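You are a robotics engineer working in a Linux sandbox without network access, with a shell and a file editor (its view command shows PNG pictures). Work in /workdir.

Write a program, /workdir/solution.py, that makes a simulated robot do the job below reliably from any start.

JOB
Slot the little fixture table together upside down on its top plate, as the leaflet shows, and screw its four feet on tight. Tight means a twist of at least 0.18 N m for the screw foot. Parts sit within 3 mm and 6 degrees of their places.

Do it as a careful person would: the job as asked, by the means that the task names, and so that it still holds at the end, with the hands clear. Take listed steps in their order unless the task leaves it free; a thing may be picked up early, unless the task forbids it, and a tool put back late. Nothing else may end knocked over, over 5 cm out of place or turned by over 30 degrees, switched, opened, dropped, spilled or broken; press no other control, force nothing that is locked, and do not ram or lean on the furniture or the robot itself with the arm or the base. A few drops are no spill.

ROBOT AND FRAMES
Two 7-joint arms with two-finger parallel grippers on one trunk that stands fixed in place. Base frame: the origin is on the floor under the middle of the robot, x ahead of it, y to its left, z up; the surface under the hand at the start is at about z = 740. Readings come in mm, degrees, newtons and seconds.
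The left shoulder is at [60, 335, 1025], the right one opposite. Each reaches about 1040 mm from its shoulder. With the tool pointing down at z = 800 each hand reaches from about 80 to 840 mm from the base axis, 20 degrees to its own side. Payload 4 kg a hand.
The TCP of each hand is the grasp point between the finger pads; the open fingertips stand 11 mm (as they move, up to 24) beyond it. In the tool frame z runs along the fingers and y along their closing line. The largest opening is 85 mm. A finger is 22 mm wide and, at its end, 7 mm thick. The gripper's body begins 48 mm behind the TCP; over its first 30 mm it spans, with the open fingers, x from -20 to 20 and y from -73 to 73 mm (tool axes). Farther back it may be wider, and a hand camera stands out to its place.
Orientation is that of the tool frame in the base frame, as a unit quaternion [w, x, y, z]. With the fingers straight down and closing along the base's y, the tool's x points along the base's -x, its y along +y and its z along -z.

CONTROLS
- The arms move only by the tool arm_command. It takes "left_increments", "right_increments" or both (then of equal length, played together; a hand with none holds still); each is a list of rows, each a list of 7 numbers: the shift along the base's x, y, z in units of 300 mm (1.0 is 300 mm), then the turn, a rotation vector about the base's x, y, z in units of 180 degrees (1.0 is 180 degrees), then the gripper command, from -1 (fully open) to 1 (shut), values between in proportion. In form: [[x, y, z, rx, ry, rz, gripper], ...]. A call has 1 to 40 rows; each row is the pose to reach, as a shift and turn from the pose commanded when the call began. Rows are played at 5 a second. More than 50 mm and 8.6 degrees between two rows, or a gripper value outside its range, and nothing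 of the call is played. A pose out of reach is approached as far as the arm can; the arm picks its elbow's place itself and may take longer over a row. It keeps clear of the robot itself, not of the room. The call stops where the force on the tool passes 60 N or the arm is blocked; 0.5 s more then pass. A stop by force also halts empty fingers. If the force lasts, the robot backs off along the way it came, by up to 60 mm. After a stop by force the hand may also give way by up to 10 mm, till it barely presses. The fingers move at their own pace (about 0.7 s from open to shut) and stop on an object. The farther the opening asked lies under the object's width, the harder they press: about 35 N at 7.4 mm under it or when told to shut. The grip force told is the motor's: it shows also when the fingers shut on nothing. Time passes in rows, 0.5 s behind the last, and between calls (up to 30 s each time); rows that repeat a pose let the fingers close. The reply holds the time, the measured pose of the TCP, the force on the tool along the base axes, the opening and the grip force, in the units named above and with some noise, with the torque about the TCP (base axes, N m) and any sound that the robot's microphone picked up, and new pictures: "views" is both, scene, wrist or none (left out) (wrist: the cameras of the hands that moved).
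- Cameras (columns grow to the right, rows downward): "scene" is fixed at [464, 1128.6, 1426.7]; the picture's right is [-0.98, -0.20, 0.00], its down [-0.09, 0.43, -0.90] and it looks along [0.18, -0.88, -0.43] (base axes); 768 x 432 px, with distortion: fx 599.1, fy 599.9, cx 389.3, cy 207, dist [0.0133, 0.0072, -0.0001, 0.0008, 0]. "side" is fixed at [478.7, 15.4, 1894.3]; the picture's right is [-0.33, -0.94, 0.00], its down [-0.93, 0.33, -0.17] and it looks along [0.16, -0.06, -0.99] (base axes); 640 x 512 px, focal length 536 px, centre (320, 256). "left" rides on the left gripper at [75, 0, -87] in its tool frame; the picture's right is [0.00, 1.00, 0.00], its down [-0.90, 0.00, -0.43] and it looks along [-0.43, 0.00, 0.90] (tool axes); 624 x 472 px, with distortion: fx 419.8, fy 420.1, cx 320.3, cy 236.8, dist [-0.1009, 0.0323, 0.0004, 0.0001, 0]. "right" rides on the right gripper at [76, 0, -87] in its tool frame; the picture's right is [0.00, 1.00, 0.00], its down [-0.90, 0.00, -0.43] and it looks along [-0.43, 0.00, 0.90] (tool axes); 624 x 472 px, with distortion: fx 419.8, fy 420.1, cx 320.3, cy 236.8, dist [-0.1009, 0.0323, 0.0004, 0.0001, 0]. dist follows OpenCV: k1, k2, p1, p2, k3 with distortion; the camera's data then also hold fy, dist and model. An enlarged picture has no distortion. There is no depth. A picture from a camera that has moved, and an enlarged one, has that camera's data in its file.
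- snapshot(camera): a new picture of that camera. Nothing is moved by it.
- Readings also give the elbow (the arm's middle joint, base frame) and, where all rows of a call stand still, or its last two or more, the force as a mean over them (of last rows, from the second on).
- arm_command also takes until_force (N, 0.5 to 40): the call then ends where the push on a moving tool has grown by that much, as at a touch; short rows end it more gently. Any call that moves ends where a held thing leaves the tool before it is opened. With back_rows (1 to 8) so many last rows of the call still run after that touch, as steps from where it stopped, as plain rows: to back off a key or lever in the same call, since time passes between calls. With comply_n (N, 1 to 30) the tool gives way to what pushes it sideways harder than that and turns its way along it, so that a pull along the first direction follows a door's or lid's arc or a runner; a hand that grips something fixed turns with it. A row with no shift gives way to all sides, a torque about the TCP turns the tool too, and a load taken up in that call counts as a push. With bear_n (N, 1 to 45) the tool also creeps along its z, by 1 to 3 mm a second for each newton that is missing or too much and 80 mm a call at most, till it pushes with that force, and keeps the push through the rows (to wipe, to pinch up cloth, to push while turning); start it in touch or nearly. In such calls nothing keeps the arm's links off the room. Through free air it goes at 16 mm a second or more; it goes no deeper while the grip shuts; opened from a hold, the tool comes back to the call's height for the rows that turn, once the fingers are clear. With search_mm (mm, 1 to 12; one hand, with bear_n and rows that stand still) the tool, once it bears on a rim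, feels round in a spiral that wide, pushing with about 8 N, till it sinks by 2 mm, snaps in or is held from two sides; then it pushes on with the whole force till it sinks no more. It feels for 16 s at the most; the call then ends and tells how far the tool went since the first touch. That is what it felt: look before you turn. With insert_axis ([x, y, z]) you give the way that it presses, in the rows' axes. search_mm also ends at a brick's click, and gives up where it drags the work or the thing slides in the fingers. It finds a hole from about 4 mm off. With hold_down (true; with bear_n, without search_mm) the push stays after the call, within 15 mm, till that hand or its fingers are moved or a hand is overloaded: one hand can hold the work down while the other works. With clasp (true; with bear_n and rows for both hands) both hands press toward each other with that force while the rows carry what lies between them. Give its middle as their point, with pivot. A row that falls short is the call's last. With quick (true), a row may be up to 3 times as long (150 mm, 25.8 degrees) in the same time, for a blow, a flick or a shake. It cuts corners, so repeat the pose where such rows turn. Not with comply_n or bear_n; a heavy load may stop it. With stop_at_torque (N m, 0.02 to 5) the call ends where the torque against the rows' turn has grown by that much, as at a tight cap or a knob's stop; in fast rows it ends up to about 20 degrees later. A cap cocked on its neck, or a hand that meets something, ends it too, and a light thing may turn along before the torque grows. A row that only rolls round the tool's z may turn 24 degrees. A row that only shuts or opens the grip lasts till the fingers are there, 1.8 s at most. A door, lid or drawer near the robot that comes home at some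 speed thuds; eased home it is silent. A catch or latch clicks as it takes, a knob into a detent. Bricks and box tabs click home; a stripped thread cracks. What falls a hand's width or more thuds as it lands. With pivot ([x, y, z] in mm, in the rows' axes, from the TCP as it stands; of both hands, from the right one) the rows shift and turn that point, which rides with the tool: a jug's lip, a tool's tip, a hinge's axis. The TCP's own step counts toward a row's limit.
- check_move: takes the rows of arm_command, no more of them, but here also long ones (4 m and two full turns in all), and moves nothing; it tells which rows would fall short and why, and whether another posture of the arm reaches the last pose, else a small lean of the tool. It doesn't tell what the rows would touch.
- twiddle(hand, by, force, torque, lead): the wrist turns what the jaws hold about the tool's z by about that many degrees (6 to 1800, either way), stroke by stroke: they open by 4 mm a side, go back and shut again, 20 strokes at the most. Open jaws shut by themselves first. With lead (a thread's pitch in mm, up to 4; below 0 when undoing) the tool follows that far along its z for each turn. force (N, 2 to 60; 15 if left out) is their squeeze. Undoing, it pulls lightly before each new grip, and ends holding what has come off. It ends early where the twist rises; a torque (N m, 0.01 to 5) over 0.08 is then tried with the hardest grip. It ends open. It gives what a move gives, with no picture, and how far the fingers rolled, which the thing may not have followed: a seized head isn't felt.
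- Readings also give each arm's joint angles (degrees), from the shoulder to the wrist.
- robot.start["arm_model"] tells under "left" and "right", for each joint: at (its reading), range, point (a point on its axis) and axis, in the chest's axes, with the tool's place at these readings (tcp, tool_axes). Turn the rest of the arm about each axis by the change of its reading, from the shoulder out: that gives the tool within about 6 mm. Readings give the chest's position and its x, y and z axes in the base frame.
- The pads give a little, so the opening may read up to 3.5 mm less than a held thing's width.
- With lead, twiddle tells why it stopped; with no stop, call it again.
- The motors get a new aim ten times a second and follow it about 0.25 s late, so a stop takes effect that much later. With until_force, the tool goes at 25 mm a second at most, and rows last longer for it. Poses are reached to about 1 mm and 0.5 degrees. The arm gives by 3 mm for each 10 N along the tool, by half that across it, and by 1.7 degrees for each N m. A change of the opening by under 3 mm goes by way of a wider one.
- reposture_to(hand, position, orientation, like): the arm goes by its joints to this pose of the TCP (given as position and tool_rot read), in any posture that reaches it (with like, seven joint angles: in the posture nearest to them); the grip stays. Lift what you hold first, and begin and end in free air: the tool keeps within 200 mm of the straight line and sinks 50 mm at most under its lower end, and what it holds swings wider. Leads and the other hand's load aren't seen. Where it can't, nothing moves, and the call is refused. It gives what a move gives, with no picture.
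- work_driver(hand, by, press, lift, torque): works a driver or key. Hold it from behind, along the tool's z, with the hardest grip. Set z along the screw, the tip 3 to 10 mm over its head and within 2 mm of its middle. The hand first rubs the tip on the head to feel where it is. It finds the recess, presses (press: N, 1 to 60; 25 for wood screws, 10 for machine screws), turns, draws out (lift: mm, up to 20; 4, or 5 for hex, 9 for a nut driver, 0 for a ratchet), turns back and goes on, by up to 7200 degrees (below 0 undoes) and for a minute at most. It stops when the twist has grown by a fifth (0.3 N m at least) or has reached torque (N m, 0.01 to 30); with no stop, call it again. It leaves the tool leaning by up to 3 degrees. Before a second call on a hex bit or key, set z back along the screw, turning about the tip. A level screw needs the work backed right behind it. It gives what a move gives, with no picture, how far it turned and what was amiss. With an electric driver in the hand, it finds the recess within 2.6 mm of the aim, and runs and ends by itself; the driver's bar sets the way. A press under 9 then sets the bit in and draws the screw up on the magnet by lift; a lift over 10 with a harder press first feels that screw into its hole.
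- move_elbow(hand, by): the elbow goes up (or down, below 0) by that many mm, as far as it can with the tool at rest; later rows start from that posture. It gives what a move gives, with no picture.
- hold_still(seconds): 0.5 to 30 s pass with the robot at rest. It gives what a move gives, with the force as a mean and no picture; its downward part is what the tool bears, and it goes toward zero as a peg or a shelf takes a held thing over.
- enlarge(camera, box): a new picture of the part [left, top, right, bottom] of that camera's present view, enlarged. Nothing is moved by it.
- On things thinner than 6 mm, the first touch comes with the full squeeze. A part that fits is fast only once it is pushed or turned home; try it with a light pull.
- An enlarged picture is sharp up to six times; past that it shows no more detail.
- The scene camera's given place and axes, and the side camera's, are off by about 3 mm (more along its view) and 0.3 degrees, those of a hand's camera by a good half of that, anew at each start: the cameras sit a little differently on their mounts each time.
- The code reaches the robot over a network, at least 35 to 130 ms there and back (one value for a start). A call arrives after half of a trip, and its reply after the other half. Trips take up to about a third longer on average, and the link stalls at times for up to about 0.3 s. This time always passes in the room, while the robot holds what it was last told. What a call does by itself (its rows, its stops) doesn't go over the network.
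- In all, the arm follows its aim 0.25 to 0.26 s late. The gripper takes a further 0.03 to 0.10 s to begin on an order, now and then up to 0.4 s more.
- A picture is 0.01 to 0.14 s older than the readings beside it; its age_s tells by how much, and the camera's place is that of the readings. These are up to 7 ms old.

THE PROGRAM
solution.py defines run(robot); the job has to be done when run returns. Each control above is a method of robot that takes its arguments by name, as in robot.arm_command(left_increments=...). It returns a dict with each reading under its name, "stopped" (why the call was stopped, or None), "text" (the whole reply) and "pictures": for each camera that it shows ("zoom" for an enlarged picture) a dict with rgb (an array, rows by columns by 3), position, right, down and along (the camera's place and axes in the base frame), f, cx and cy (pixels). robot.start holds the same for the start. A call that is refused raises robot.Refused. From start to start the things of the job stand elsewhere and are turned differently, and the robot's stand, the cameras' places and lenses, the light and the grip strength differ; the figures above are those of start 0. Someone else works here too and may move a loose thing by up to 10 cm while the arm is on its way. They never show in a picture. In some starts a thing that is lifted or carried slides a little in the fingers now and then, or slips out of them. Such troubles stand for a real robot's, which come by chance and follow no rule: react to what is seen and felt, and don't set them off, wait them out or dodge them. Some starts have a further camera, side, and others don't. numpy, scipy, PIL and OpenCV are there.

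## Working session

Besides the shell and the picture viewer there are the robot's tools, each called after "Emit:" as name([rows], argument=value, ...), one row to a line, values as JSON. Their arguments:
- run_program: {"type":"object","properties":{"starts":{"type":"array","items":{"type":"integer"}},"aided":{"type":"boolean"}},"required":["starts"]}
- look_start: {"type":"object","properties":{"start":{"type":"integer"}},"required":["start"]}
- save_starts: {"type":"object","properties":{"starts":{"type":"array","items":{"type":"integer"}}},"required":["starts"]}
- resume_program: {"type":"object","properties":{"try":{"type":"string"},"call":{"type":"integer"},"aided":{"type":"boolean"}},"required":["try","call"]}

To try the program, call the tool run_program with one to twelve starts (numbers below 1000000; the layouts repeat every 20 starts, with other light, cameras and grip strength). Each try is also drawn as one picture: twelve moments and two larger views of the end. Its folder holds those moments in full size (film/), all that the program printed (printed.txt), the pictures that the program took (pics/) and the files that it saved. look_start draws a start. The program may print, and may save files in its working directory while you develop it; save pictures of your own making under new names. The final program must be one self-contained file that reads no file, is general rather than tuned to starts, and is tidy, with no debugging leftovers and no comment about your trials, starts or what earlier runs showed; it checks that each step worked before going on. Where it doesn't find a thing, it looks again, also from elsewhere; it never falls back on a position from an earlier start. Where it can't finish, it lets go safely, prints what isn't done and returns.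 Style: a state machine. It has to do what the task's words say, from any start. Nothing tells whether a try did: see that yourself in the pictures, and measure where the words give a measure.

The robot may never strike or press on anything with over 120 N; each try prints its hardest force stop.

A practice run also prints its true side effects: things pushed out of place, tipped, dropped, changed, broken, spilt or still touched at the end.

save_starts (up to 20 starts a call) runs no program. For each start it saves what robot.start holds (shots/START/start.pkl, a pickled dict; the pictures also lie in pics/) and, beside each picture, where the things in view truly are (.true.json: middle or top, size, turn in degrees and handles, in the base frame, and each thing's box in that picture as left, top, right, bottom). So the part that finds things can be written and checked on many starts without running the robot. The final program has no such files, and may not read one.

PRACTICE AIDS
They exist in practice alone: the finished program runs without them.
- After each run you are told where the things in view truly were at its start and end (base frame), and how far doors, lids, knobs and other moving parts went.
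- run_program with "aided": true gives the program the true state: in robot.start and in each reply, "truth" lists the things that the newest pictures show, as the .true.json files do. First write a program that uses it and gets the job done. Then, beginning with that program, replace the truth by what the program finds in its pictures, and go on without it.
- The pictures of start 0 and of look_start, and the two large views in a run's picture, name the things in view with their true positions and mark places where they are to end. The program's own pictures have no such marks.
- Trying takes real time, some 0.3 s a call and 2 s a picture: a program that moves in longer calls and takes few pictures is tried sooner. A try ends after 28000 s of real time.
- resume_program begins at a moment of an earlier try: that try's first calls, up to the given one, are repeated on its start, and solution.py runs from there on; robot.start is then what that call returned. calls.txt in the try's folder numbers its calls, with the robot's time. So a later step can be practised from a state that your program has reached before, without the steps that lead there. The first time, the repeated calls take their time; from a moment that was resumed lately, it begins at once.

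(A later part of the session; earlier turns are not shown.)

```bash
cd /workdir && cat src/00_head.py src/10_shapes.py src/15_hand.py
```

```text
"""Slot the fixture table together on its top plate and screw its four feet on.

Units are mm, degrees and newtons.  A pose is a 4 x 4 matrix in the robot's base frame.
"""
import itertools
from collections import namedtuple
from functools import cached_property, lru_cache

import cv2
import numpy as np
from scipy import ndimage
from scipy.spatial.transform import Rotation

X, Y, Z = np.eye(3)
BENCH_HEIGHT = 740.0


# ---------------------------------------------------------------- poses

def shift(x=0.0, y=0.0, z=0.0):
    pose = np.eye(4)
    pose[:3, 3] = x, y, z
    return pose


def turn(axis, degrees=1.0):
    pose = np.eye(4)
    pose[:3, :3] = cv2.Rodrigues(np.radians(degrees) * np.asarray(axis, float))[0]
    return pose


def inverse(pose):
    return np.linalg.inv(pose)


def carry(pose, points):
    """Points of a pose's own frame in the frame outside; a stack of poses gives a stack."""
    points = np.asarray(points, float)
    origin = pose[..., :3, 3] if points.ndim == 1 else pose[..., None, :3, 3]
    return points @ np.swapaxes(pose[..., :3, :3], -1, -2) + origin


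def nudged(pose, step):
    """The pose shifted by step[:3] and turned about its origin by the vector step[3:]."""
    moved = turn(step[3:6]) @ pose
    moved[:3, 3] = pose[:3, 3] + step[:3]
    return moved


def raised(pose, height):
    return shift(z=height) @ pose


def step_between(start, end):
    rotation = Rotation.from_matrix(end[:3, :3] @ start[:3, :3].T)
    return np.r_[end[:3, 3] - start[:3, 3], rotation.as_rotvec(degrees=True)]


def heading(pose):
    return np.degrees(np.arctan2(pose[1, 0], pose[0, 0]))


def unit(vector):
    return vector / np.maximum(np.linalg.norm(vector, axis=-1, keepdims=True), 1e-12)


def length(vector):
    return np.linalg.norm(vector, axis=-1)


def angle_between(a, b):
    return np.degrees(np.arccos(np.clip(np.sum(unit(a) * unit(b), axis=-1), -1, 1)))


def wrapped(degrees, period=360.0):
    return (degrees + period / 2) % period - period / 2


def in_batches(function, poses, size=4000):
    return np.concatenate([function(poses[first:first + size]) for first in range(0, len(poses), size)] or [[]])

# ---------------------------------------------------------------- shapes

def rectangle(half_x, half_y, x=0.0, y=0.0):
    return np.array([[-1, -1], [1, -1], [1, 1], [-1, 1]]) * [half_x, half_y] + [x, y]


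def circle(radius, x=0.0, y=0.0, sides=24):
    angles = np.arange(sides) * 2 * np.pi / sides
    return np.c_[np.cos(angles), np.sin(angles)] * radius / np.cos(np.pi / sides) + [x, y]


def rounded(half_x, half_y, radius):
    angles = np.radians(np.add.outer((180, 270, 0, 90), (0, 30, 60, 90)))
    middles = rectangle(half_x - radius, half_y - radius)[:, None]
    return (middles + radius * np.stack([np.cos(angles), np.sin(angles)], axis=-1)).reshape(-1, 2)


def rim(outline, z, facing=1, spacing=5.0):
    """Edge samples round a level face, which lies to the left of its outline.

    A sample is a point, the edge's direction and the normals of the two faces that meet there.
    """
    samples = []
    corners = np.c_[outline, np.full(len(outline), z)]
    for start, end in zip(corners, np.roll(corners, -1, axis=0)):
        count = max(1, round(length(end - start) / spacing))
        along = unit(end - start)
        for share in (np.arange(count) + 0.5) / count:
            samples.append([start + share * (end - start), along, np.cross(along, Z), facing * Z])
    return np.array(samples)


def prism(outline, low, high, spacing=5.0):
    """Edge samples of an outline drawn out along z."""
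    walls = unit(np.cross(np.c_[np.roll(outline, -1, axis=0) - outline, np.zeros(len(outline))], Z))
    count = max(1, round((high - low) / spacing))
    uprights = [[[*corner, low + (high - low) * (k + 0.5) / count], Z, before, after]
                for corner, before, after in zip(outline, np.roll(walls, 1, axis=0), walls)
                for k in range(count)]
    return np.concatenate([rim(outline, high, 1, spacing), rim(outline, low, -1, spacing), uprights])


def rib_edges(outline, holes):
    """Edge samples of a rib that stands on its edge, from its outline in x and z."""
    edges = [prism(np.array(outline, float), -2, 2, 4.0)]
    edges += [rim(circle(8, x, sides=16)[::-1], 2 * side, side)[:, [0, 1, 3, 3]]
              for x in holes for side in (1, -1)]
    return [np.concatenate(edges) @ turn(X, 90)[:3, :3].T]


def notched_side(half_length, notches):
    """A rib's notched side, as its lower side from left to right."""
    notch = np.array([[-4.8, -18], [-2.3, -14], [-2.3, 0.3], [2.3, 0.3], [2.3, -14], [4.8, -18]])
    return np.vstack([[-half_length, -14], [2.5 - half_length, -18],
                      *[notch + [x, 0] for x in notches],
                      [half_length - 2.5, -18], [half_length, -14]])


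def block(half_x, half_y, low, high, x=0.0, y=0.0, rounding=0.0):
    """A box, as its middle, its half sizes and the radius of its upright edges."""
    return [x, y, (low + high) / 2, half_x, half_y, (high - low) / 2, rounding]


def peg(radius, low, high, x=0.0, y=0.0):
    return block(radius, radius, low, high, x, y, radius)


def skin_of(blocks, spacing):
    """Points that cover the surface of the blocks."""
    skin = []
    for box in np.asarray(blocks, float):
        half, rounding = box[3:6], box[6]
        ticks = [np.linspace(-h, h, int(np.ceil(2 * h / spacing)) + 1) for h in half]
        points = np.stack(np.meshgrid(*ticks), axis=-1).reshape(-1, 3)
        points = points[np.any(np.abs(points) > half - 1e-6, axis=1)]
        core = np.clip(points[:, :2], rounding - half[:2], half[:2] - rounding)
        out = points[:, :2] - core
        points[:, :2] = core + unit(out) * np.minimum(length(out), rounding)[:, None]
        skin.append(points + box[:3])
    return np.concatenate(skin)


def rests(base, period, step, tilts=()):
    """One way of lying: for each heading, the turns of the tilts that it may take on uneven ground."""
    return [np.array([turn(Z, yaw) @ turn(Y, tilt) @ base for tilt in (0, *tilts, *np.negative(tilts))])
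            for yaw in np.arange(0, period, step)]


class Shape:
    """A kind of rigid thing.

    Edge samples are for the cameras and blocks for keeping clear of it.  The points of its spine
    show one of its colours from all sides.
    """

    def __init__(self, name, edges, blocks, colours=(), spine=((0, 0, 0),), ways_to_lie=()):
        self.name = name
        self.edges = np.concatenate(edges) if edges else np.zeros((0, 4, 3))
        bend = angle_between(self.edges[:, 2], self.edges[:, 3])
        self.smooth = (bend > 1) & (bend < 35)
        self.blocks = np.array(blocks, float)
        self.low = (self.blocks[:, :3] - self.blocks[:, 3:6]).min(axis=0)
        self.high = (self.blocks[:, :3] + self.blocks[:, 3:6]).max(axis=0)
        self.colours = colours
        self.spine = np.array(spine, float)
        self.ways_to_lie = ways_to_lie

    @lru_cache(maxsize=32)
    def skin(self, spacing=8.0):
        return skin_of(self.blocks, spacing)

    def corners(self, margin=0.0):
        return np.array(list(itertools.product(*zip(self.low - margin, self.high + margin))))

    def facing(self, eyes, chosen=slice(None)):
        """Which edge samples show from these places, given in the shape's own frame."""
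        edges = self.edges[chosen]
        first, second = (eyes @ edges[:, k].T > np.sum(edges[:, 0] * edges[:, k], axis=1)
                         for k in (2, 3))
        return np.where(self.smooth[chosen], first ^ second, first | second)


class Thing:
    """A shape at a pose; a doubtful one wants a closer look."""

    def __init__(self, shape, pose, doubtful=False):
        self.shape = shape
        self.pose = pose
        self.doubtful = doubtful

    @property
    def middle(self):
        return self.pose[:3, 3]

    def distance(self, points, limit=30.0):
        """How far the points lie from the thing (below 0 inside it), up to the limit."""
        local = carry(inverse(self.pose), points)
        result = np.full(local.shape[:-1], float(limit))
        near = np.all((local > self.shape.low - limit) & (local < self.shape.high + limit), axis=-1)
        if near.any():
            boxes = self.shape.blocks
            out = np.abs(local[near][:, None] - boxes[:, :3]) - boxes[:, 3:6]
            flat = out[..., :2] + boxes[:, 6:]
            side = length(np.maximum(flat, 0)) + np.minimum(flat.max(axis=-1), 0) - boxes[:, 6]
            gaps = (np.hypot(np.maximum(side, 0), np.maximum(out[..., 2], 0))
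                    + np.minimum(np.maximum(side, out[..., 2]), 0))
            result[near] = np.minimum(gaps.min(axis=1), limit)
        return result

    def hides(self, eye, points):
        """Whether the thing stands between the eye and each point."""
        back = inverse(self.pose)
        eye = carry(back, eye)
        rays = carry(back, points) - eye
        rays[np.abs(rays) < 1e-9] = 1e-9
        boxes = self.shape.blocks
        half = boxes[:, 3:6] - 0.1 - boxes[:, 6:] * [0.3, 0.3, 0]
        first = (boxes[:, :3] - half - eye) / rays[:, None]
        second = (boxes[:, :3] + half - eye) / rays[:, None]
        enter = np.minimum(first, second).max(axis=-1)
        leave = np.maximum(first, second).min(axis=-1)
        return np.any((enter < leave) & (leave > 0) & (enter < 1 - 0.5 / length(rays)[:, None]), axis=1)


HIDDEN, WOOD, GREEN, RED, BLACK, GREY, WHITE, CREAM = range(8)
STEEL = (BLACK, GREY, WHITE)
UPRIGHT = np.eye(4)
SLIGHT_TILTS = (2, 4, 7, 10, 14, 19)
STEEP_TILTS = (5, 10, 17, 25, 34, 44)
LONG_RIB_X = (82.5, 47.5, -47.5, -82.5)
CROSS_RIB_Y = (-132.5, -97.5, 0.0, 97.5, 132.5)
CORNERS = ((65, -115), (65, 115), (-65, -115), (-65, 115))
SLOTS = list(itertools.product(LONG_RIB_X, (-65.4, 65.4)))
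HOLES = list(itertools.product((-64.5, -21.5, 21.5, 64.5), (-115, -69, -23, 23, 69, 115)))
TAB = np.array([[-12, -18], [-12, -21.7], [-10.2, -23.5], [10.2, -23.5], [12, -21.7], [12, -18]])
RIB_RESTS = [way for roll in (0, 50, -50, 90, -90) for way in rests(turn(X, roll), 180, 2, SLIGHT_TILTS)]

PLATE = Shape(
    "top plate",
    [rim(rectangle(100, 150), 0, spacing=12)[:, [0, 1, 3, 3]]]
    + [rim(rectangle(4.3, 15.6, *at), 0, spacing=3) for at in SLOTS]
    + [rim(rectangle(2.2, 12.5, *at)[::-1], 0, spacing=4) for at in SLOTS]
    + [rim(circle(8, *at, sides=12)[::-1], 0) for at in HOLES],
    [block(100, 150, -6, 0)], (BLACK, GREY))
LONG_RIB = Shape(
    "long rib",
    rib_edges([[-144, -18], *TAB - [65, 0], *TAB + [65, 0], [144, -18],
               *-notched_side(144, CROSS_RIB_Y)], (-69, -23, 23, 69)),
    [block(144, 2, -18, -0.3), block(12, 2, -23.5, -18, -65), block(12, 2, -23.5, -18, 65)]
    + [block(half, 2, -0.3, 18, side * x) for side in (-1, 1)
       for x, half in ((48.75, 46.45), (115, 15.2), (139.4, 4.6))],
    STEEL, [(x, 0, z) for x in (-120, -85, -46, 46, 85, 120) for z in (-10, 10)], RIB_RESTS)
CROSS_RIB = Shape(
    "cross rib",
    rib_edges([*notched_side(94, LONG_RIB_X[::-1]), [94, 18], [-94, 18]], (-21.5, 21.5)),
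    [block(94, 2, 0.3, 18), block(45.2, 2, -18, 0.3)]
    + [block(half, 2, -18, 0.3, side * x) for side in (-1, 1) for x, half in ((65, 15.2), (89.4, 4.6))],
    STEEL, [(x, 0, z) for x in (-70, -38, 0, 38, 70) for z in (-10, 10)], RIB_RESTS)
LEG = Shape(
    "stub leg",
    [prism(rounded(15, 15, 2), -40, 40), prism(circle(4, sides=12), 40, 58, 3.0)],
    [block(15, 15, -40, 40), peg(4, 40, 58)],
    STEEL, [(side, side, z) for side in (-7, 7) for z in (-30, 0, 30)],
    rests(UPRIGHT, 90, 11.25) + rests(turn(Y, 90), 360, 7.5, STEEP_TILTS)
    + [way for lean in (15, 30, 45, 60) for way in rests(turn(Y, lean), 360, 15)])
BAR = Shape(
    "tie bar",
    [prism(rounded(78, 12, 6), -3, 3)]
    + [rim(circle(4.75, x, sides=16)[::-1], 3 * side, side)[:, [0, 1, 3, 3]]
       for x in (-65, 65) for side in (1, -1)],
    [block(78, 12, -3, 3, rounding=5)],
    (RED,), [(x, 0, 0) for x in (-54, -27, 0, 27, 54)],
    rests(UPRIGHT, 180, 3, SLIGHT_TILTS + (26, 34)) + rests(turn(X, 90), 180, 3, SLIGHT_TILTS))
FOOT = Shape(
    "screw foot",
    [prism(circle(9, sides=12), -10, -6), prism(circle(16.7), -6, 6, 2.0), rim(circle(15), 9)],
    [peg(9, -10, -6), peg(17, -6, 6), peg(15, 6, 9)],
    (BLACK,), [(x, y, 0) for x, y in circle(12, sides=6)],
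    [way for pitch in (0, 180, 90, -90) for way in rests(turn(Y, pitch), 180, 30, (12, 26, 42))])
LONG_RACK = Shape(
    "long rib rack",
    [rim(rectangle(150, 115), 0, spacing=10)[:, [0, 1, 3, 3]]],
    [block(150, 115, -12, 0)] + [block(5, 64, 0, 20, x, -42.5) for x in (-117, 117)], (GREEN,))
CROSS_RACK = Shape(
    "cross rib rack",
    [rim(rectangle(160, 128), 0, spacing=10)[:, [0, 1, 3, 3]]],
    [block(160, 128, -12, 0)] + [block(5, 82, 0, 18, x, 36) for x in (-120, 10)]
    + [peg(3, 0, 13, x, -100) for x in (-100, -30, 40, 110)]
    + [block(17, 4, 0, 7, x, y) for x in (83, 137) for y in (-9, 81)], (GREEN,))
LEAFLET = Shape(
    "leaflet",
    [rim(rectangle(148.5, 210, 148.5), 0, spacing=8)],
    [block(148.5, 210, -40, 0, 148.5)], (WHITE, CREAM),
    [(x, y, 0) for x in (7, 40) for y in (-203, -110, 110, 203)])
BENCH_TOP = Thing(Shape("bench", [], [block(450, 800, -60, 0, 800)]), shift(z=BENCH_HEIGHT))
LEAFLET_LEAN = shift(z=4) @ turn(Y, -60)
RACKED = {LONG_RACK: [(LONG_RIB, shift(0, y, 26)) for y in (-95, -60, -25, 10)],
          CROSS_RACK: [(CROSS_RIB, shift(-55, y, 22)) for y in (106, 71, 36, 1, -34)]
          + [(BAR, shift(x, 36, 10) @ turn(Z, 90)) for x in (83, 137)]}

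Seat = namedtuple("Seat", "shape pose")
SEATS = ([Seat(LONG_RIB, shift(x, 0, 18) @ turn(Z, 90)) for x in LONG_RIB_X]
         + [Seat(CROSS_RIB, shift(0, y, 18)) for y in CROSS_RIB_Y]
         + [Seat(LEG, shift(x, y, 40)) for x, y in CORNERS]
         + [Seat(BAR, shift(0, y, 83)) for y in (-115, 115)]
         + [Seat(FOOT, shift(x, y, 96)) for x, y in CORNERS])


@lru_cache(maxsize=4)
def table_shape(filled):
    """The plate together with the parts in these seats."""
    edges, blocks = [PLATE.edges], [PLATE.blocks]
    for shape, pose in (SEATS[number] for number in filled):
        edges.append(shape.edges @ pose[:3, :3].T + np.outer([1, 0, 0, 0], pose[:3, 3]))
        boxes = shape.blocks
        blocks.append(np.c_[carry(pose, boxes[:, :3]), boxes[:, 3:6] @ np.abs(pose[:3, :3].T), boxes[:, 6]])
    return Shape("table", edges, np.concatenate(blocks), STEEL)


# ---------------------------------------------------------------- the hand and its grasps

DOWN = turn(Y, 180)
BACKED_OFF = shift(z=-58)
HOVER = 20.0
WIDEST = 85.0
HALF_PAD = 11.0
HAND_BODY = [block(20, 70, -92, -48), peg(44, -340, -92), block(22, 20, -125, -78, 80),
             block(22, 46, -175, -122, 60), block(12, 20, -125, -78, -44)]

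Grasp = namedtuple("Grasp", "pose width opening cost square thin")
Handling = namedtuple("Handling", "grasps period entry lean rests")


def finger_reach(opening):
    """How far the fingertips stand beyond the TCP at this opening."""
    return np.sqrt(57.15 ** 2 - (opening / 2 - 5) ** 2) - 32.8


def finger_blocks(opening):
    """Tips, fingers, knuckles and the links behind them, in pairs."""
    tip, inner = finger_reach(opening), opening / 2
    return [block(half, (outer - start) / 2, tip - high, tip - low, 0, side * (inner + (outer + start) / 2))
            for half, start, outer, low, high in ((HALF_PAD, 0, 7.5, 0, 6), (HALF_PAD, 0, 14, 6, 39),
                                                  (18, 1, 33, 39, 62), (19, 10, max(64 - inner, 33), 56, 72))
            for side in (-1, 1)]


def hand_shape(opening):
    return Shape("hand", [], finger_blocks(opening) + HAND_BODY)


def halo(blocks, margin):
    """Points at a margin round the blocks, so close that nothing thin gets between them."""
    return skin_of(np.add(blocks, [0, 0, 0, margin, margin, margin, margin]), 2 * margin + 3)


@lru_cache(maxsize=64)
def hand_skin(*openings):
    """Points round the hand at each of these openings."""
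    fingers = np.array([finger_blocks(opening) for opening in set(openings)])
    return np.concatenate([halo(fingers[:, first:last].reshape(-1, 7), margin)
                           for first, last, margin in ((0, 2, 1.2), (2, 4, 2.0), (4, 8, 5.0))]
                          + [halo(HAND_BODY, 10.0)])


def clearance(skin, poses, obstacles, limit=30.0):
    """For each of a stack of poses, the least distance between the skin and the obstacles."""
    def least(batch):
        points = carry(batch, skin)
        low, high = points.min(axis=(0, 1)) - limit, points.max(axis=(0, 1)) + limit
        gaps = np.full(len(batch), float(limit))
        for thing, corners in zip(obstacles, bounds):
            if np.all((corners.min(axis=0) < high) & (corners.max(axis=0) > low)):
                gaps = np.minimum(gaps, thing.distance(points, limit).min(axis=-1))
        return gaps

    bounds = [carry(thing.pose, thing.shape.corners()) for thing in obstacles]
    return in_batches(least, np.reshape(poses, (-1, 4, 4)), 4)


def both_ways(angles):
    return sorted({*angles, *np.negative(angles)})


def pinches(frames, width, depth, tilts, skews=(0,), cost=0.0):
    """Grasps from above each frame that shut along its y, the pads reaching so deep under its origin.

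    A tilt leans the hand about the closing line and a skew across it.  A grasp with no depth is
    for a thin thing: the fingertips feel for the ground beside it.
    """
    grasps = []
    for frame, tilt, skew, roll in itertools.product(frames, both_ways(tilts), both_ways(skews), (0, 180)):
        corner = HALF_PAD * np.sign(tilt)
        pose = (frame @ turn(X, skew) @ shift(corner * max(0, 1 - abs(tilt) / 45), 0, -depth) @ turn(Y, tilt)
                @ shift(-corner, 0, finger_reach(width)) @ DOWN @ turn(Z, roll))
        awkwardness = cost + abs(frame[0, 3]) / 10 + (tilt / 22) ** 2 + abs(skew) / 4
        grasps.append(Grasp(pose, width, width + (18 if depth else 9), awkwardness, abs(skew) < 5, not depth))
    return grasps


def along_length(offsets, rolls):
    return [shift(x) @ turn(X, roll) for x in both_ways(offsets) for roll in rolls]


RIB_GRASPS = (pinches(along_length((0, 22), (0, 180)), 4, 4, (0, 10, 20, 30, 38))
              + pinches(along_length((0, 22), (90, -90)), 36, 0, (0, 12), (0, 8)))
BAR_GRASPS = (pinches(along_length((0, 22), (0,)), 24, 0, (0, 8, 16, 24), (0, 4, 8, 12, 16, 20))
              + pinches(along_length((22,), (90, -90)), 6, 4, (0, 15, 30)))
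LEG_SIDES = [turn(Z, yaw) @ shift(z=10) @ turn(Y, 90) for yaw in range(0, 360, 90)]
LEG_GRASPS = (pinches([shift(z=20) @ turn(Z, yaw) for yaw in (0, 90)], 30, 12, (0, 10, 20, 30, 40, 50))
              + pinches(LEG_SIDES, 30, 11, (0, 20, 35, 45, 55))
              + pinches(LEG_SIDES, 30, 3, (0, 25, 45), (0, 10, 20), cost=2.0))
FOOT_FACES = [turn(Z, yaw) @ turn(Y, pitch) for yaw in range(0, 180, 15) for pitch in (0, 180)]
FOOT_RIMS = [turn(Z, yaw) @ turn(X, 90) for yaw in range(0, 360, 15)]
FOOT_GRASPS = (pinches(FOOT_FACES, 34, 6.5, (0, 12, 24, 36, 48, 58))
               + pinches(FOOT_FACES, 34, 1.5, (0, 24), cost=2.0)
               + pinches([frame @ turn(Z, 90) for frame in FOOT_RIMS[::2]], 34, 8, (0,), cost=2.0)
               + pinches(FOOT_RIMS, 19, 6, (0,), cost=3.0) + pinches(FOOT_RIMS, 19, -2, (0,), cost=5.0))

# For each part: its grasps, the turn after which it looks the same, how deep it goes into its
# seat, how far the hand may lean there, and the ways in which it may be set down on the bench.
HANDLING = {
    LONG_RIB: Handling(RIB_GRASPS, 180, 5.5, 40, along_length((0,), (90, -90))),
    CROSS_RIB: Handling(RIB_GRASPS, 180, 36.0, 40, along_length((0,), (90, -90))),
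    LEG: Handling(LEG_GRASPS, 90, 36.0, 32, [UPRIGHT] + [turn(Y, 90) @ turn(Z, yaw) for yaw in range(0, 360, 90)]),
    BAR: Handling(BAR_GRASPS, 180, 18.0, 26, [UPRIGHT]),
    FOOT: Handling(FOOT_GRASPS, 90, 12.0, 2, [UPRIGHT, turn(Y, 180)]),
}
```

```bash
cd /workdir && cat src/20_vision.py
```

```text
# ---------------------------------------------------------------- pictures

FLAT = np.diag([10.0, 10.0, 0.01, 0.001, 0.001, 10.0])
FREE = np.diag([10.0, 10.0, 10.0, 10.0, 10.0, 10.0])
WOOD_RGB = np.array([170, 135, 98], np.float32)
TONE_UNIT = 1e-4
DIRECTIONS = 8


class Picture:
    """An undistorted picture from a hand's camera, with the hands that may be in it."""

    def __init__(self, data, arm):
        self.rgb = data["rgb"]
        self.size = np.array(self.rgb.shape[1::-1])
        self.focal = data["f"]
        self.centre = np.array([data["cx"], data["cy"]]) - 0.5
        self.arm = arm
        self.tool = arm.pose
        self.hands = [Thing(Shape("hand", [], finger_blocks(arm.width) + HAND_BODY[:1]), arm.pose), arm.other.hand]
        smooth = cv2.GaussianBlur(self.rgb.astype(np.float32), (0, 0), 0.7)
        self.tones = (np.log(smooth + 20.0) / TONE_UNIT).astype(np.uint16)

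    @property
    def pose(self):
        return self.tool @ self.arm.mount

    @property
    def eye(self):
        return self.pose[:3, 3]

    @cached_property
    def colours(self):
        """The name of each pixel's colour, with the bench's wood as the white balance."""
        rgb = cv2.GaussianBlur(self.rgb.astype(np.float32), (0, 0), 1.0) * WOOD_RGB / self.arm.wood
        red, green, blue = np.moveaxis(np.log(rgb + 8.0), -1, 0)
        colours = np.select(
            [red - green > 0.5, (red - green < -0.14) & (blue - green < -0.07), rgb[..., 1] < 62,
             (red - blue > 0.36) & (rgb[..., 1] > 82), rgb[..., 1] < 150, red - blue > 0.07],
            [RED, GREEN, BLACK, WOOD, GREY, CREAM], WHITE).astype(np.uint8)
        for hand in self.hands:
            for box in hand.shape.blocks:
                corners = carry(hand.pose, Shape("block", [], [box]).corners())
                if ((corners - self.eye) @ self.pose[:3, 2]).min() > 10:
                    cv2.fillConvexPoly(colours, cv2.convexHull(self.project(corners).astype(np.int32)), HIDDEN)
        colours[[0, -1]] = colours[:, [0, -1]] = HIDDEN
        return colours

    def project(self, points):
        local = (points - self.eye) @ self.pose[:3, :3]
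        return local[..., :2] / np.maximum(local[..., 2:], 1.0) * self.focal + self.centre

    def shows(self, points, things=()):
        """Whether each point lies in the picture, with no hand and none of the things before it."""
        pixels = self.project(points)
        shown = np.all((pixels > 3) & (pixels < self.size - 4), axis=1)
        for thing in (*self.hands, *things):
            if shown.any():
                shown[shown] = ~thing.hides(self.eye, points[shown])
        return shown

    def pixels_at(self, points):
        pixels = np.clip(self.project(points) + 0.5, 0, self.size - 1).astype(np.int32)
        return pixels[..., 1], pixels[..., 0]

    def colour_at(self, points):
        return self.colours[self.pixels_at(points)]

    def brightness_at(self, points):
        return np.median(self.tones[self.pixels_at(points)]) * TONE_UNIT

    def edges_shown(self, thing, others):
        """The thing's edge samples that the picture should show, in the thing's own frame."""
        eye = carry(inverse(thing.pose), self.eye)
        edges = thing.shape.edges[thing.shape.facing(eye)]
        edges = edges[np.abs(np.sum(unit(edges[:, 0] - eye) * edges[:, 1], axis=1)) < 0.96]
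        return edges[self.shows(carry(thing.pose, edges[:, 0]), [thing, *others])]

    def contrast_across(self, edges, pose, reach):
        """Contrast along a short line across each edge sample.

        Gives the offsets along the lines, how far a step of the pose takes each sample along its
        line, and the contrasts.
        """
        points, along = carry(pose, edges[:, 0]), edges[:, 1] @ pose[:3, :3].T
        across = unit(np.cross(along, points - self.eye))
        pixel = max(np.median(length(points - self.eye)) / self.focal, reach / 16, 0.25)
        steps = int(np.ceil(max(reach / pixel, 1.5) * 2)) + 2
        offsets = np.arange(-steps, steps + 1) * pixel / 2
        lines = points[:, None] + offsets[:, None] * across[:, None]
        tones = sum(cv2.remap(self.tones, self.project(lines + k * along[:, None]).astype(np.float32), None,
                              cv2.INTER_LINEAR, borderMode=cv2.BORDER_REPLICATE) * (TONE_UNIT / 3)
                    for k in (-0.8, 0, 0.8))
        levers = np.c_[across, np.radians(np.cross(points - pose[:3, 3], across))]
        return offsets[2:-2], levers, length(tones[:, 4:] - tones[:, :-4])

    def nearest_edges(self, thing, others, reach):
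        """For the thing's edge samples: (levers, offsets of the picture's edges, their strengths)."""
        edges = self.edges_shown(thing, others)
        if not len(edges):
            return np.zeros((0, 6)), np.zeros(0), np.zeros(0)
        offsets, levers, contrast = self.contrast_across(edges, thing.pose, reach)
        before, here, after = contrast[:, :-2], contrast[:, 1:-1], contrast[:, 2:]
        strength = np.where((here >= before) & (here > after), here ** 2 / (here ** 2 + 0.1 ** 2), 0)
        best = np.argmax(strength * np.exp(-(offsets[1:-1] / offsets[-1]) ** 2), axis=1)
        before, here, after, strength = (values[np.arange(len(best)), best]
                                         for values in (before, here, after, strength))
        fine = np.clip((after - before) / np.maximum(4 * here - 2 * before - 2 * after, 1e-6), -0.5, 0.5)
        return levers, offsets[best + 1] + fine * (offsets[1] - offsets[0]), strength

    def edge_maps(self, distance):
        """How near each pixel lies to an edge of each direction, shrunk to a millimetre a pixel."""
        scale = min(1.0, distance / self.focal)
        tones = cv2.resize(self.tones * np.float32(TONE_UNIT), None, fx=scale, fy=scale,
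                           interpolation=cv2.INTER_AREA)
        along_x, along_y = (cv2.Sobel(tones, cv2.CV_32F, *order) / 8 for order in ((1, 0), (0, 1)))
        doubled = np.sum((along_x + 1j * along_y) ** 2, axis=-1)
        doubled /= np.abs(doubled) + 0.045 ** 2
        maps = [np.maximum((-doubled * np.exp(-2j * np.pi * k / DIRECTIONS)).real, 0).astype(np.float32) ** 2
                for k in range(DIRECTIONS)]
        return scale, np.stack([cv2.GaussianBlur(cv2.dilate(layer, np.ones((3, 3))), (0, 0), 1.2)
                                for layer in maps], axis=-1)


def colour_share(pictures, points, colours, axis=()):
    """In what share of their views the points show one of the colours; 0 where there is no view."""
    right = seen = 0
    for picture in pictures:
        found = picture.colour_at(points)
        right = right + np.isin(found, colours).sum(axis=axis)
        seen = seen + (found != HIDDEN).sum(axis=axis)
    return right / np.maximum(seen, 1)


def settle(rows, gaps, weights, amounts, reach):
    """Small amounts for which rows @ amounts meets the gaps, with no heed to those far out."""
    for scale in (1.0, 0.6, 0.4, 0.3, 0.3):
        trusted = rows.T * weights / (1 + ((gaps - rows @ amounts) / (scale * reach)) ** 2) ** 2
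        amounts = np.linalg.solve(trusted @ rows + np.eye(len(amounts)), trusted @ gaps)
    return amounts


def fit(shape, pose, pictures, others=(), freedom=FREE, reaches=(3.0, 2.0, 1.2, 0.8)):
    """Draw the shape's edges onto those in the pictures.

    Each row of freedom is a step (shift, turn) that the pose may well be off by.  Gives the pose,
    and the share of the edges that are found where that pose has them.
    """
    start, amounts, support = pose, np.zeros(len(freedom)), 0.0
    for reach in reaches:
        found = [picture.nearest_edges(Thing(shape, pose), others, reach) for picture in pictures]
        levers, offsets, weights = map(np.concatenate, zip(*found))
        if len(offsets) < 10:
            return pose, 0.0
        slack = np.repeat([0.6 + 0.6 * length(pose[:3, 3] - picture.eye) / picture.focal for picture in pictures],
                          [len(each[1]) for each in found])
        rows = levers @ freedom.T
        gaps = offsets + rows @ amounts
        amounts = settle(rows, gaps, weights, amounts, reach)
        pose = nudged(start, amounts @ freedom)
        support = np.mean(weights * (np.abs(gaps - rows @ amounts) < slack))
    return pose, support


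def slide_onto(shape, pose, pictures, others, steps):
    """The pose after that one of the small steps which puts most contrast under the edges."""
    scores = np.zeros(len(steps))
    for picture in pictures:
        edges = picture.edges_shown(Thing(shape, pose), others)
        if len(edges):
            swing = np.radians(length(steps[:, 3:]).max()) * length(edges[:, 0]).max()
            offsets, levers, contrast = picture.contrast_across(edges, pose, length(steps[:, :3]).max() + swing)
            index = (steps @ levers.T - offsets[0]) / (offsets[1] - offsets[0]) + 0.5
            index = np.clip(index, 0, len(offsets) - 1).astype(np.int32)
            scores += (contrast / (contrast + 0.2))[np.arange(len(edges)), index].sum(axis=1)
    return nudged(pose, steps[np.argmax(scores - 1e-3 * length(steps))])


def in_axes(pose, spans):
    """Six steps of these sizes along and about the pose's own axes."""
    return np.diag(spans) @ np.kron(np.eye(2), pose[:3, :3].T)


def grid_of_steps(spans, counts):
    """All sums of the steps in spans, each taken from minus to plus itself."""
    return np.array(list(itertools.product(*(np.linspace(-1, 1, count) for count in counts)))) @ spans


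def flat_steps(span, turn_span):
    return grid_of_steps(np.diag([span, span, 0, 0, 0, turn_span])[[0, 1, 5]], (15, 15, 9))


def likeness(shape, poses, pictures, samples):
    """For each of many poses, how well so many of the shape's edge samples meet the pictures' edges."""
    chosen = np.random.default_rng(0).permutation(len(shape.edges))[:samples]
    edges = shape.edges[chosen]
    ends = np.r_[edges[:, 0], edges[:, 0] + edges[:, 1]]
    ends = np.c_[ends, np.ones(len(ends))].astype(np.float32).T
    sums = np.zeros((len(poses), 2))

    def meet(batch):
        local = (inverse(picture.pose) @ batch)[:, :3].astype(np.float32)
        x, y, depth = np.moveaxis(local @ ends, 1, 0)
        pixels = (x + 1j * y) * (picture.focal / np.maximum(depth, 1)) + complex(*picture.centre + 0.5)
        at, ahead = np.split(pixels, 2, axis=1)
        layer = np.rint(np.angle(ahead - at) * (DIRECTIONS / np.pi)).astype(np.int32) % DIRECTIONS
        column, row = np.clip(at.real, 0, picture.size[0] - 1), np.clip(at.imag, 0, picture.size[1] - 1)
        shown = (shape.facing(-np.einsum("nij,ni->nj", local[..., :3], local[..., 3]), chosen)
                 & (picture.colours[row.astype(np.int32), column.astype(np.int32)] != HIDDEN))
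        met = maps[np.minimum(row * scale, len(maps) - 1).astype(np.int32),
                   np.minimum(column * scale, maps.shape[1] - 1).astype(np.int32), layer]
        return np.c_[(met * shown).sum(axis=1), shown.sum(axis=1)]

    for picture in pictures:
        in_view = picture.colour_at(poses[:, :3, 3]) != HIDDEN
        if in_view.any():
            scale, maps = picture.edge_maps(np.median(length(poses[in_view, :3, 3] - picture.eye)))
            sums[in_view] += in_batches(meet, poses[in_view])
    return sums[:, 0] / (sums[:, 1] + 0.2 * len(chosen))


def best_poses(shape, batches, pictures, count):
    """So many poses out of the batches, unlike each other, at which the shape best matches the pictures."""
    shares = ((poses, colour_share(pictures, carry(poses, shape.spine), shape.colours, -1)) for poses in batches)
    poses, share = map(np.concatenate, zip(*((poses[share > 0.6], share[share > 0.6]) for poses, share in shares)))
    for samples, keep in ((36, 8000), (240, 2000)):
        order = np.argsort(-likeness(shape, poses, pictures, samples) * share)[:keep]
        poses, share = poses[order], share[order]
    best = []
    while len(poses) and len(best) < count:
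        best.append(poses[0].astype(float))
        poses = poses[(length(poses[:, :3, 3] - poses[0, :3, 3]) > 12)
                      | (angle_between(poses[:, :3, 2], poses[0, :3, 2]) > 50)]
    return best
```

```bash
cd /workdir && cat src/30_arm.py
```

```text
# ---------------------------------------------------------------- the arms

UPPER_ARM, FOREARM, WRIST_TO_TCP = 420.8, 314.4, 309.5
LONGEST_STRETCH = 727.0
ROW_UNITS = np.array([300.0, 300.0, 300.0, 180.0, 180.0, 180.0])
CAMERA_SQUINT = turn(Y, 19)


class Setback(Exception):
    """A step went otherwise than meant; the job looks round and takes it up again."""


class Rig:
    """The robot with its newest readings."""

    def __init__(self, robot):
        self.robot = robot
        self.readings = robot.start
        self.arms = (Arm(self, "left"), Arm(self, "right"))

    def call(self, control, **arguments):
        """Run a control that gives readings; tells why it was stopped, or None."""
        try:
            self.readings = getattr(self.robot, control)(**arguments)
        except self.robot.Refused as refusal:
            raise Setback(f"{control} was refused: {refusal}") from None
        return self.readings["stopped"]

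    def play(self, routes, **options):
        """Play each arm's poses as rows; tells why the arms stopped, or None."""
        for first in range(0, max(map(len, routes.values())), 40):
            parts = {arm: poses[first:first + 40] for arm, poses in routes.items()}
            stopped = self.call("arm_command", **options,
                                **{f"{arm.name}_increments": arm.rows(part) for arm, part in parts.items()})
            for arm, part in parts.items():
                arm.follow_aim(part[-1], stopped)
            for arm in self.arms:
                arm.check_load()
            if stopped and not options:
                raise Setback(f"a free move was stopped: {stopped}")
            if stopped:
                return stopped
        return None


class Arm:
    """One arm: its readings, its load, its reach, its moves and its camera."""

    def __init__(self, rig, name):
        self.rig = rig
        self.name = name
        self.side = 1 if name == "left" else -1
        self.shoulder = np.add(rig.readings["chest position"], rig.readings["arm_model"][name]["point"][1])
        self.rest = shift(400, 500 * self.side, 1000) @ turn(Z, 180) @ DOWN
        self.opening = WIDEST
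        self.aim = self.pose
        self.held = self.grasp = None
        lens = rig.robot.snapshot(camera=name)["pictures"][name]
        camera = shift(*lens["position"])
        camera[:3, :3] = Rotation.from_matrix(np.c_[lens["right"], lens["down"], lens["along"]]).as_matrix()
        self.lens = lens
        self.mount = inverse(self.pose) @ camera
        self.wood = WOOD_RGB

    def reading(self, what):
        return np.array(self.rig.readings[f"{self.name}_{what}"], float)

    @property
    def other(self):
        return self.rig.arms[self.side > 0]

    @property
    def pose(self):
        pose = shift(*self.reading("position"))
        pose[:3, :3] = Rotation.from_quat(np.roll(self.reading("tool_rot"), -1)).as_matrix()
        return pose

    @property
    def width(self):
        return float(self.reading("grip_width"))

    @property
    def roll(self):
        """The last joint's angle, counted so that it grows as the tool turns about its z."""
        return self.side * self.reading("joint angles")[6]

    @property
    def hand(self):
        return Thing(hand_shape(self.width), self.pose)

    @property
    def load(self):
        """The held part in the base frame; held has it in the tool's frame."""
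        return self.held and Thing(self.held.shape, self.pose @ self.held.pose)

    def check_load(self):
        if self.held and self.width < self.grasp.width / 2:
            name, self.held = self.held.shape.name, None
            raise Setback(f"the {name} slipped out of the {self.name} hand")

    def skin(self):
        """Points round the hand and its load, in the tool's frame."""
        if self.held:
            return np.r_[hand_skin(self.grasp.width), carry(self.held.pose, self.held.shape.skin())]
        return hand_skin(round(self.opening))

    def posture(self, poses):
        """About how the arm stands at these poses: shoulder to wrist, the wrist's bend and its roll."""
        span = poses[..., :3, 3] - WRIST_TO_TCP * poses[..., :3, 2] - self.shoulder
        stretch = np.clip(length(span), 200, UPPER_ARM + FOREARM - 1)[..., None]
        ahead = (UPPER_ARM ** 2 - FOREARM ** 2 + stretch ** 2) / (2 * stretch)
        out = unit(np.cross(Z, span))
        elbow_way = 0.92 * np.cross(unit(span), out) + 0.39 * self.side * out
        forearm = (stretch - ahead) * unit(span) - np.sqrt(UPPER_ARM ** 2 - ahead ** 2) * elbow_way
        x, y, z = np.moveaxis(np.einsum("...i,...ij->...j", forearm, poses[..., :3, :3]), -1, 0)
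        return length(span), np.degrees(np.arctan2(np.hypot(x, y), z)), -np.degrees(np.arctan2(y, x))

    def strain(self, poses):
        """How awkward each pose is for the arm; infinite where it is out of reach."""
        stretch, bend, roll = self.posture(poses)
        excesses = ((stretch - 705) / 20, (440 - stretch) / 60, (48 - bend) / 8, (bend - 100) / 8,
                    abs(roll) / 200, (abs(roll) - 95) / 20)
        reached = (stretch > 320) & (stretch < LONGEST_STRETCH) & (bend > 24) & (bend < 110) & (abs(roll) < 140)
        return np.where(reached, np.maximum(excesses, 0).sum(axis=0), np.inf)

    def within_reach(self, pose):
        """The pose, leaned about the TCP by as much as the arm needs to get there."""
        axis = unit(np.cross(pose[:3, 2], pose[:3, 3] - self.shoulder))
        for lean in range(60):
            leaned = nudged(pose, np.r_[0, 0, 0, lean * axis])
            stretch, bend, _ = self.posture(leaned)
            if stretch < LONGEST_STRETCH + 4 and bend < 114:
                break
        return leaned

    def route(self, stations, pace=45.0):
        """Rows' poses from the aim through the stations, rolling the way round that the wrist allows."""
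        start, roll, poses = self.aim, self.roll, []
        for end in stations:
            swing = unit(np.cross(start[:3, 2], end[:3, 2])) * angle_between(start[:3, 2], end[:3, 2])
            twist = heading(inverse(turn(swing) @ start) @ end)
            if abs(twist) > 20:
                wanted = self.posture(end)[2] - roll
                twist = wanted + wrapped(twist - wanted)
            step = np.r_[end[:3, 3] - start[:3, 3], swing]
            count = int(max(length(step[:3]) / pace, np.hypot(length(swing), twist) / min(7.5, pace))) + 1
            poses += [nudged(start, step * k / count) @ turn(Z, twist * k / count) for k in range(1, count + 1)]
            start, roll = end, self.posture(end)[2]
        return poses

    def rows(self, poses):
        grip = float(np.clip(1 - 2 * self.opening / WIDEST, -1, 1))
        return [[*(step_between(self.aim, pose) / ROW_UNITS).tolist(), grip] for pose in poses]

    def follow_aim(self, end, stopped):
        """Keep track of the commanded pose, from which the next rows count."""
        text = self.rig.readings["text"]
        if stopped and "row's line" in text:
            step, got = step_between(self.aim, end), step_between(self.aim, self.pose)
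            self.aim = nudged(self.aim, step * (got @ step) / max(step @ step, 1e-9))
        elif stopped or "out of reach" in text:
            self.aim = self.pose
        else:
            self.aim = end

    def play(self, poses, **options):
        return self.rig.play({self: list(poses)}, **options)

    def move(self, *stations, pace=45.0, **options):
        poses = self.route(stations, pace)
        return self.play(poses + poses[-1:], **options)

    def trim(self, share=1.0):
        """In free air, count what the hand hangs beside its aim as part of the aim."""
        self.aim = nudged(self.aim, share * step_between(self.aim, self.pose))

    def grip(self, opening):
        self.opening = opening
        self.play([self.aim] * 2)

    def lift(self, height):
        self.move(self.within_reach(raised(self.aim, height)), pace=12)

    def let_go(self):
        """Open the hand and draw it back along its fingers."""
        self.held = None
        self.grip(self.grasp.opening)
        self.move(self.within_reach(self.aim @ BACKED_OFF), pace=15)
        self.trim()

    def sighting(self, target, distance, turns):
        """The tool's poses at which its camera looks at the target from the z of each turn."""
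        poses = turns @ turn(Z, 180) @ DOWN @ CAMERA_SQUINT
        poses[..., :3, 3] = target + distance * turns[..., :3, 2] - poses[..., :3, :3] @ self.mount[:3, 3]
        return poses

    def picture(self, subject=None):
        """A picture from the hand's camera: all of its view, or enlarged round the subject's points."""
        size = np.array(self.lens["rgb"].shape[1::-1])
        middle, half = size / 2, size / 2
        if subject is not None:
            local = carry(inverse(self.pose @ self.mount), subject)
            pixels = local[:, :2] / np.maximum(local[:, 2:], 1) * self.lens["f"] + [self.lens["cx"], self.lens["cy"]]
            pixels = np.clip(pixels, 0, size)
            half = half * np.clip(np.max(np.ptp(pixels, axis=0) / size), 0.18, 1.0)
            middle = np.clip((pixels.min(axis=0) + pixels.max(axis=0)) / 2, half, size - half)
        box = np.rint(np.r_[middle - half, middle + half]).astype(int).tolist()
        return Picture(self.rig.robot.enlarge(camera=self.name, box=box)["pictures"]["zoom"], self)
```

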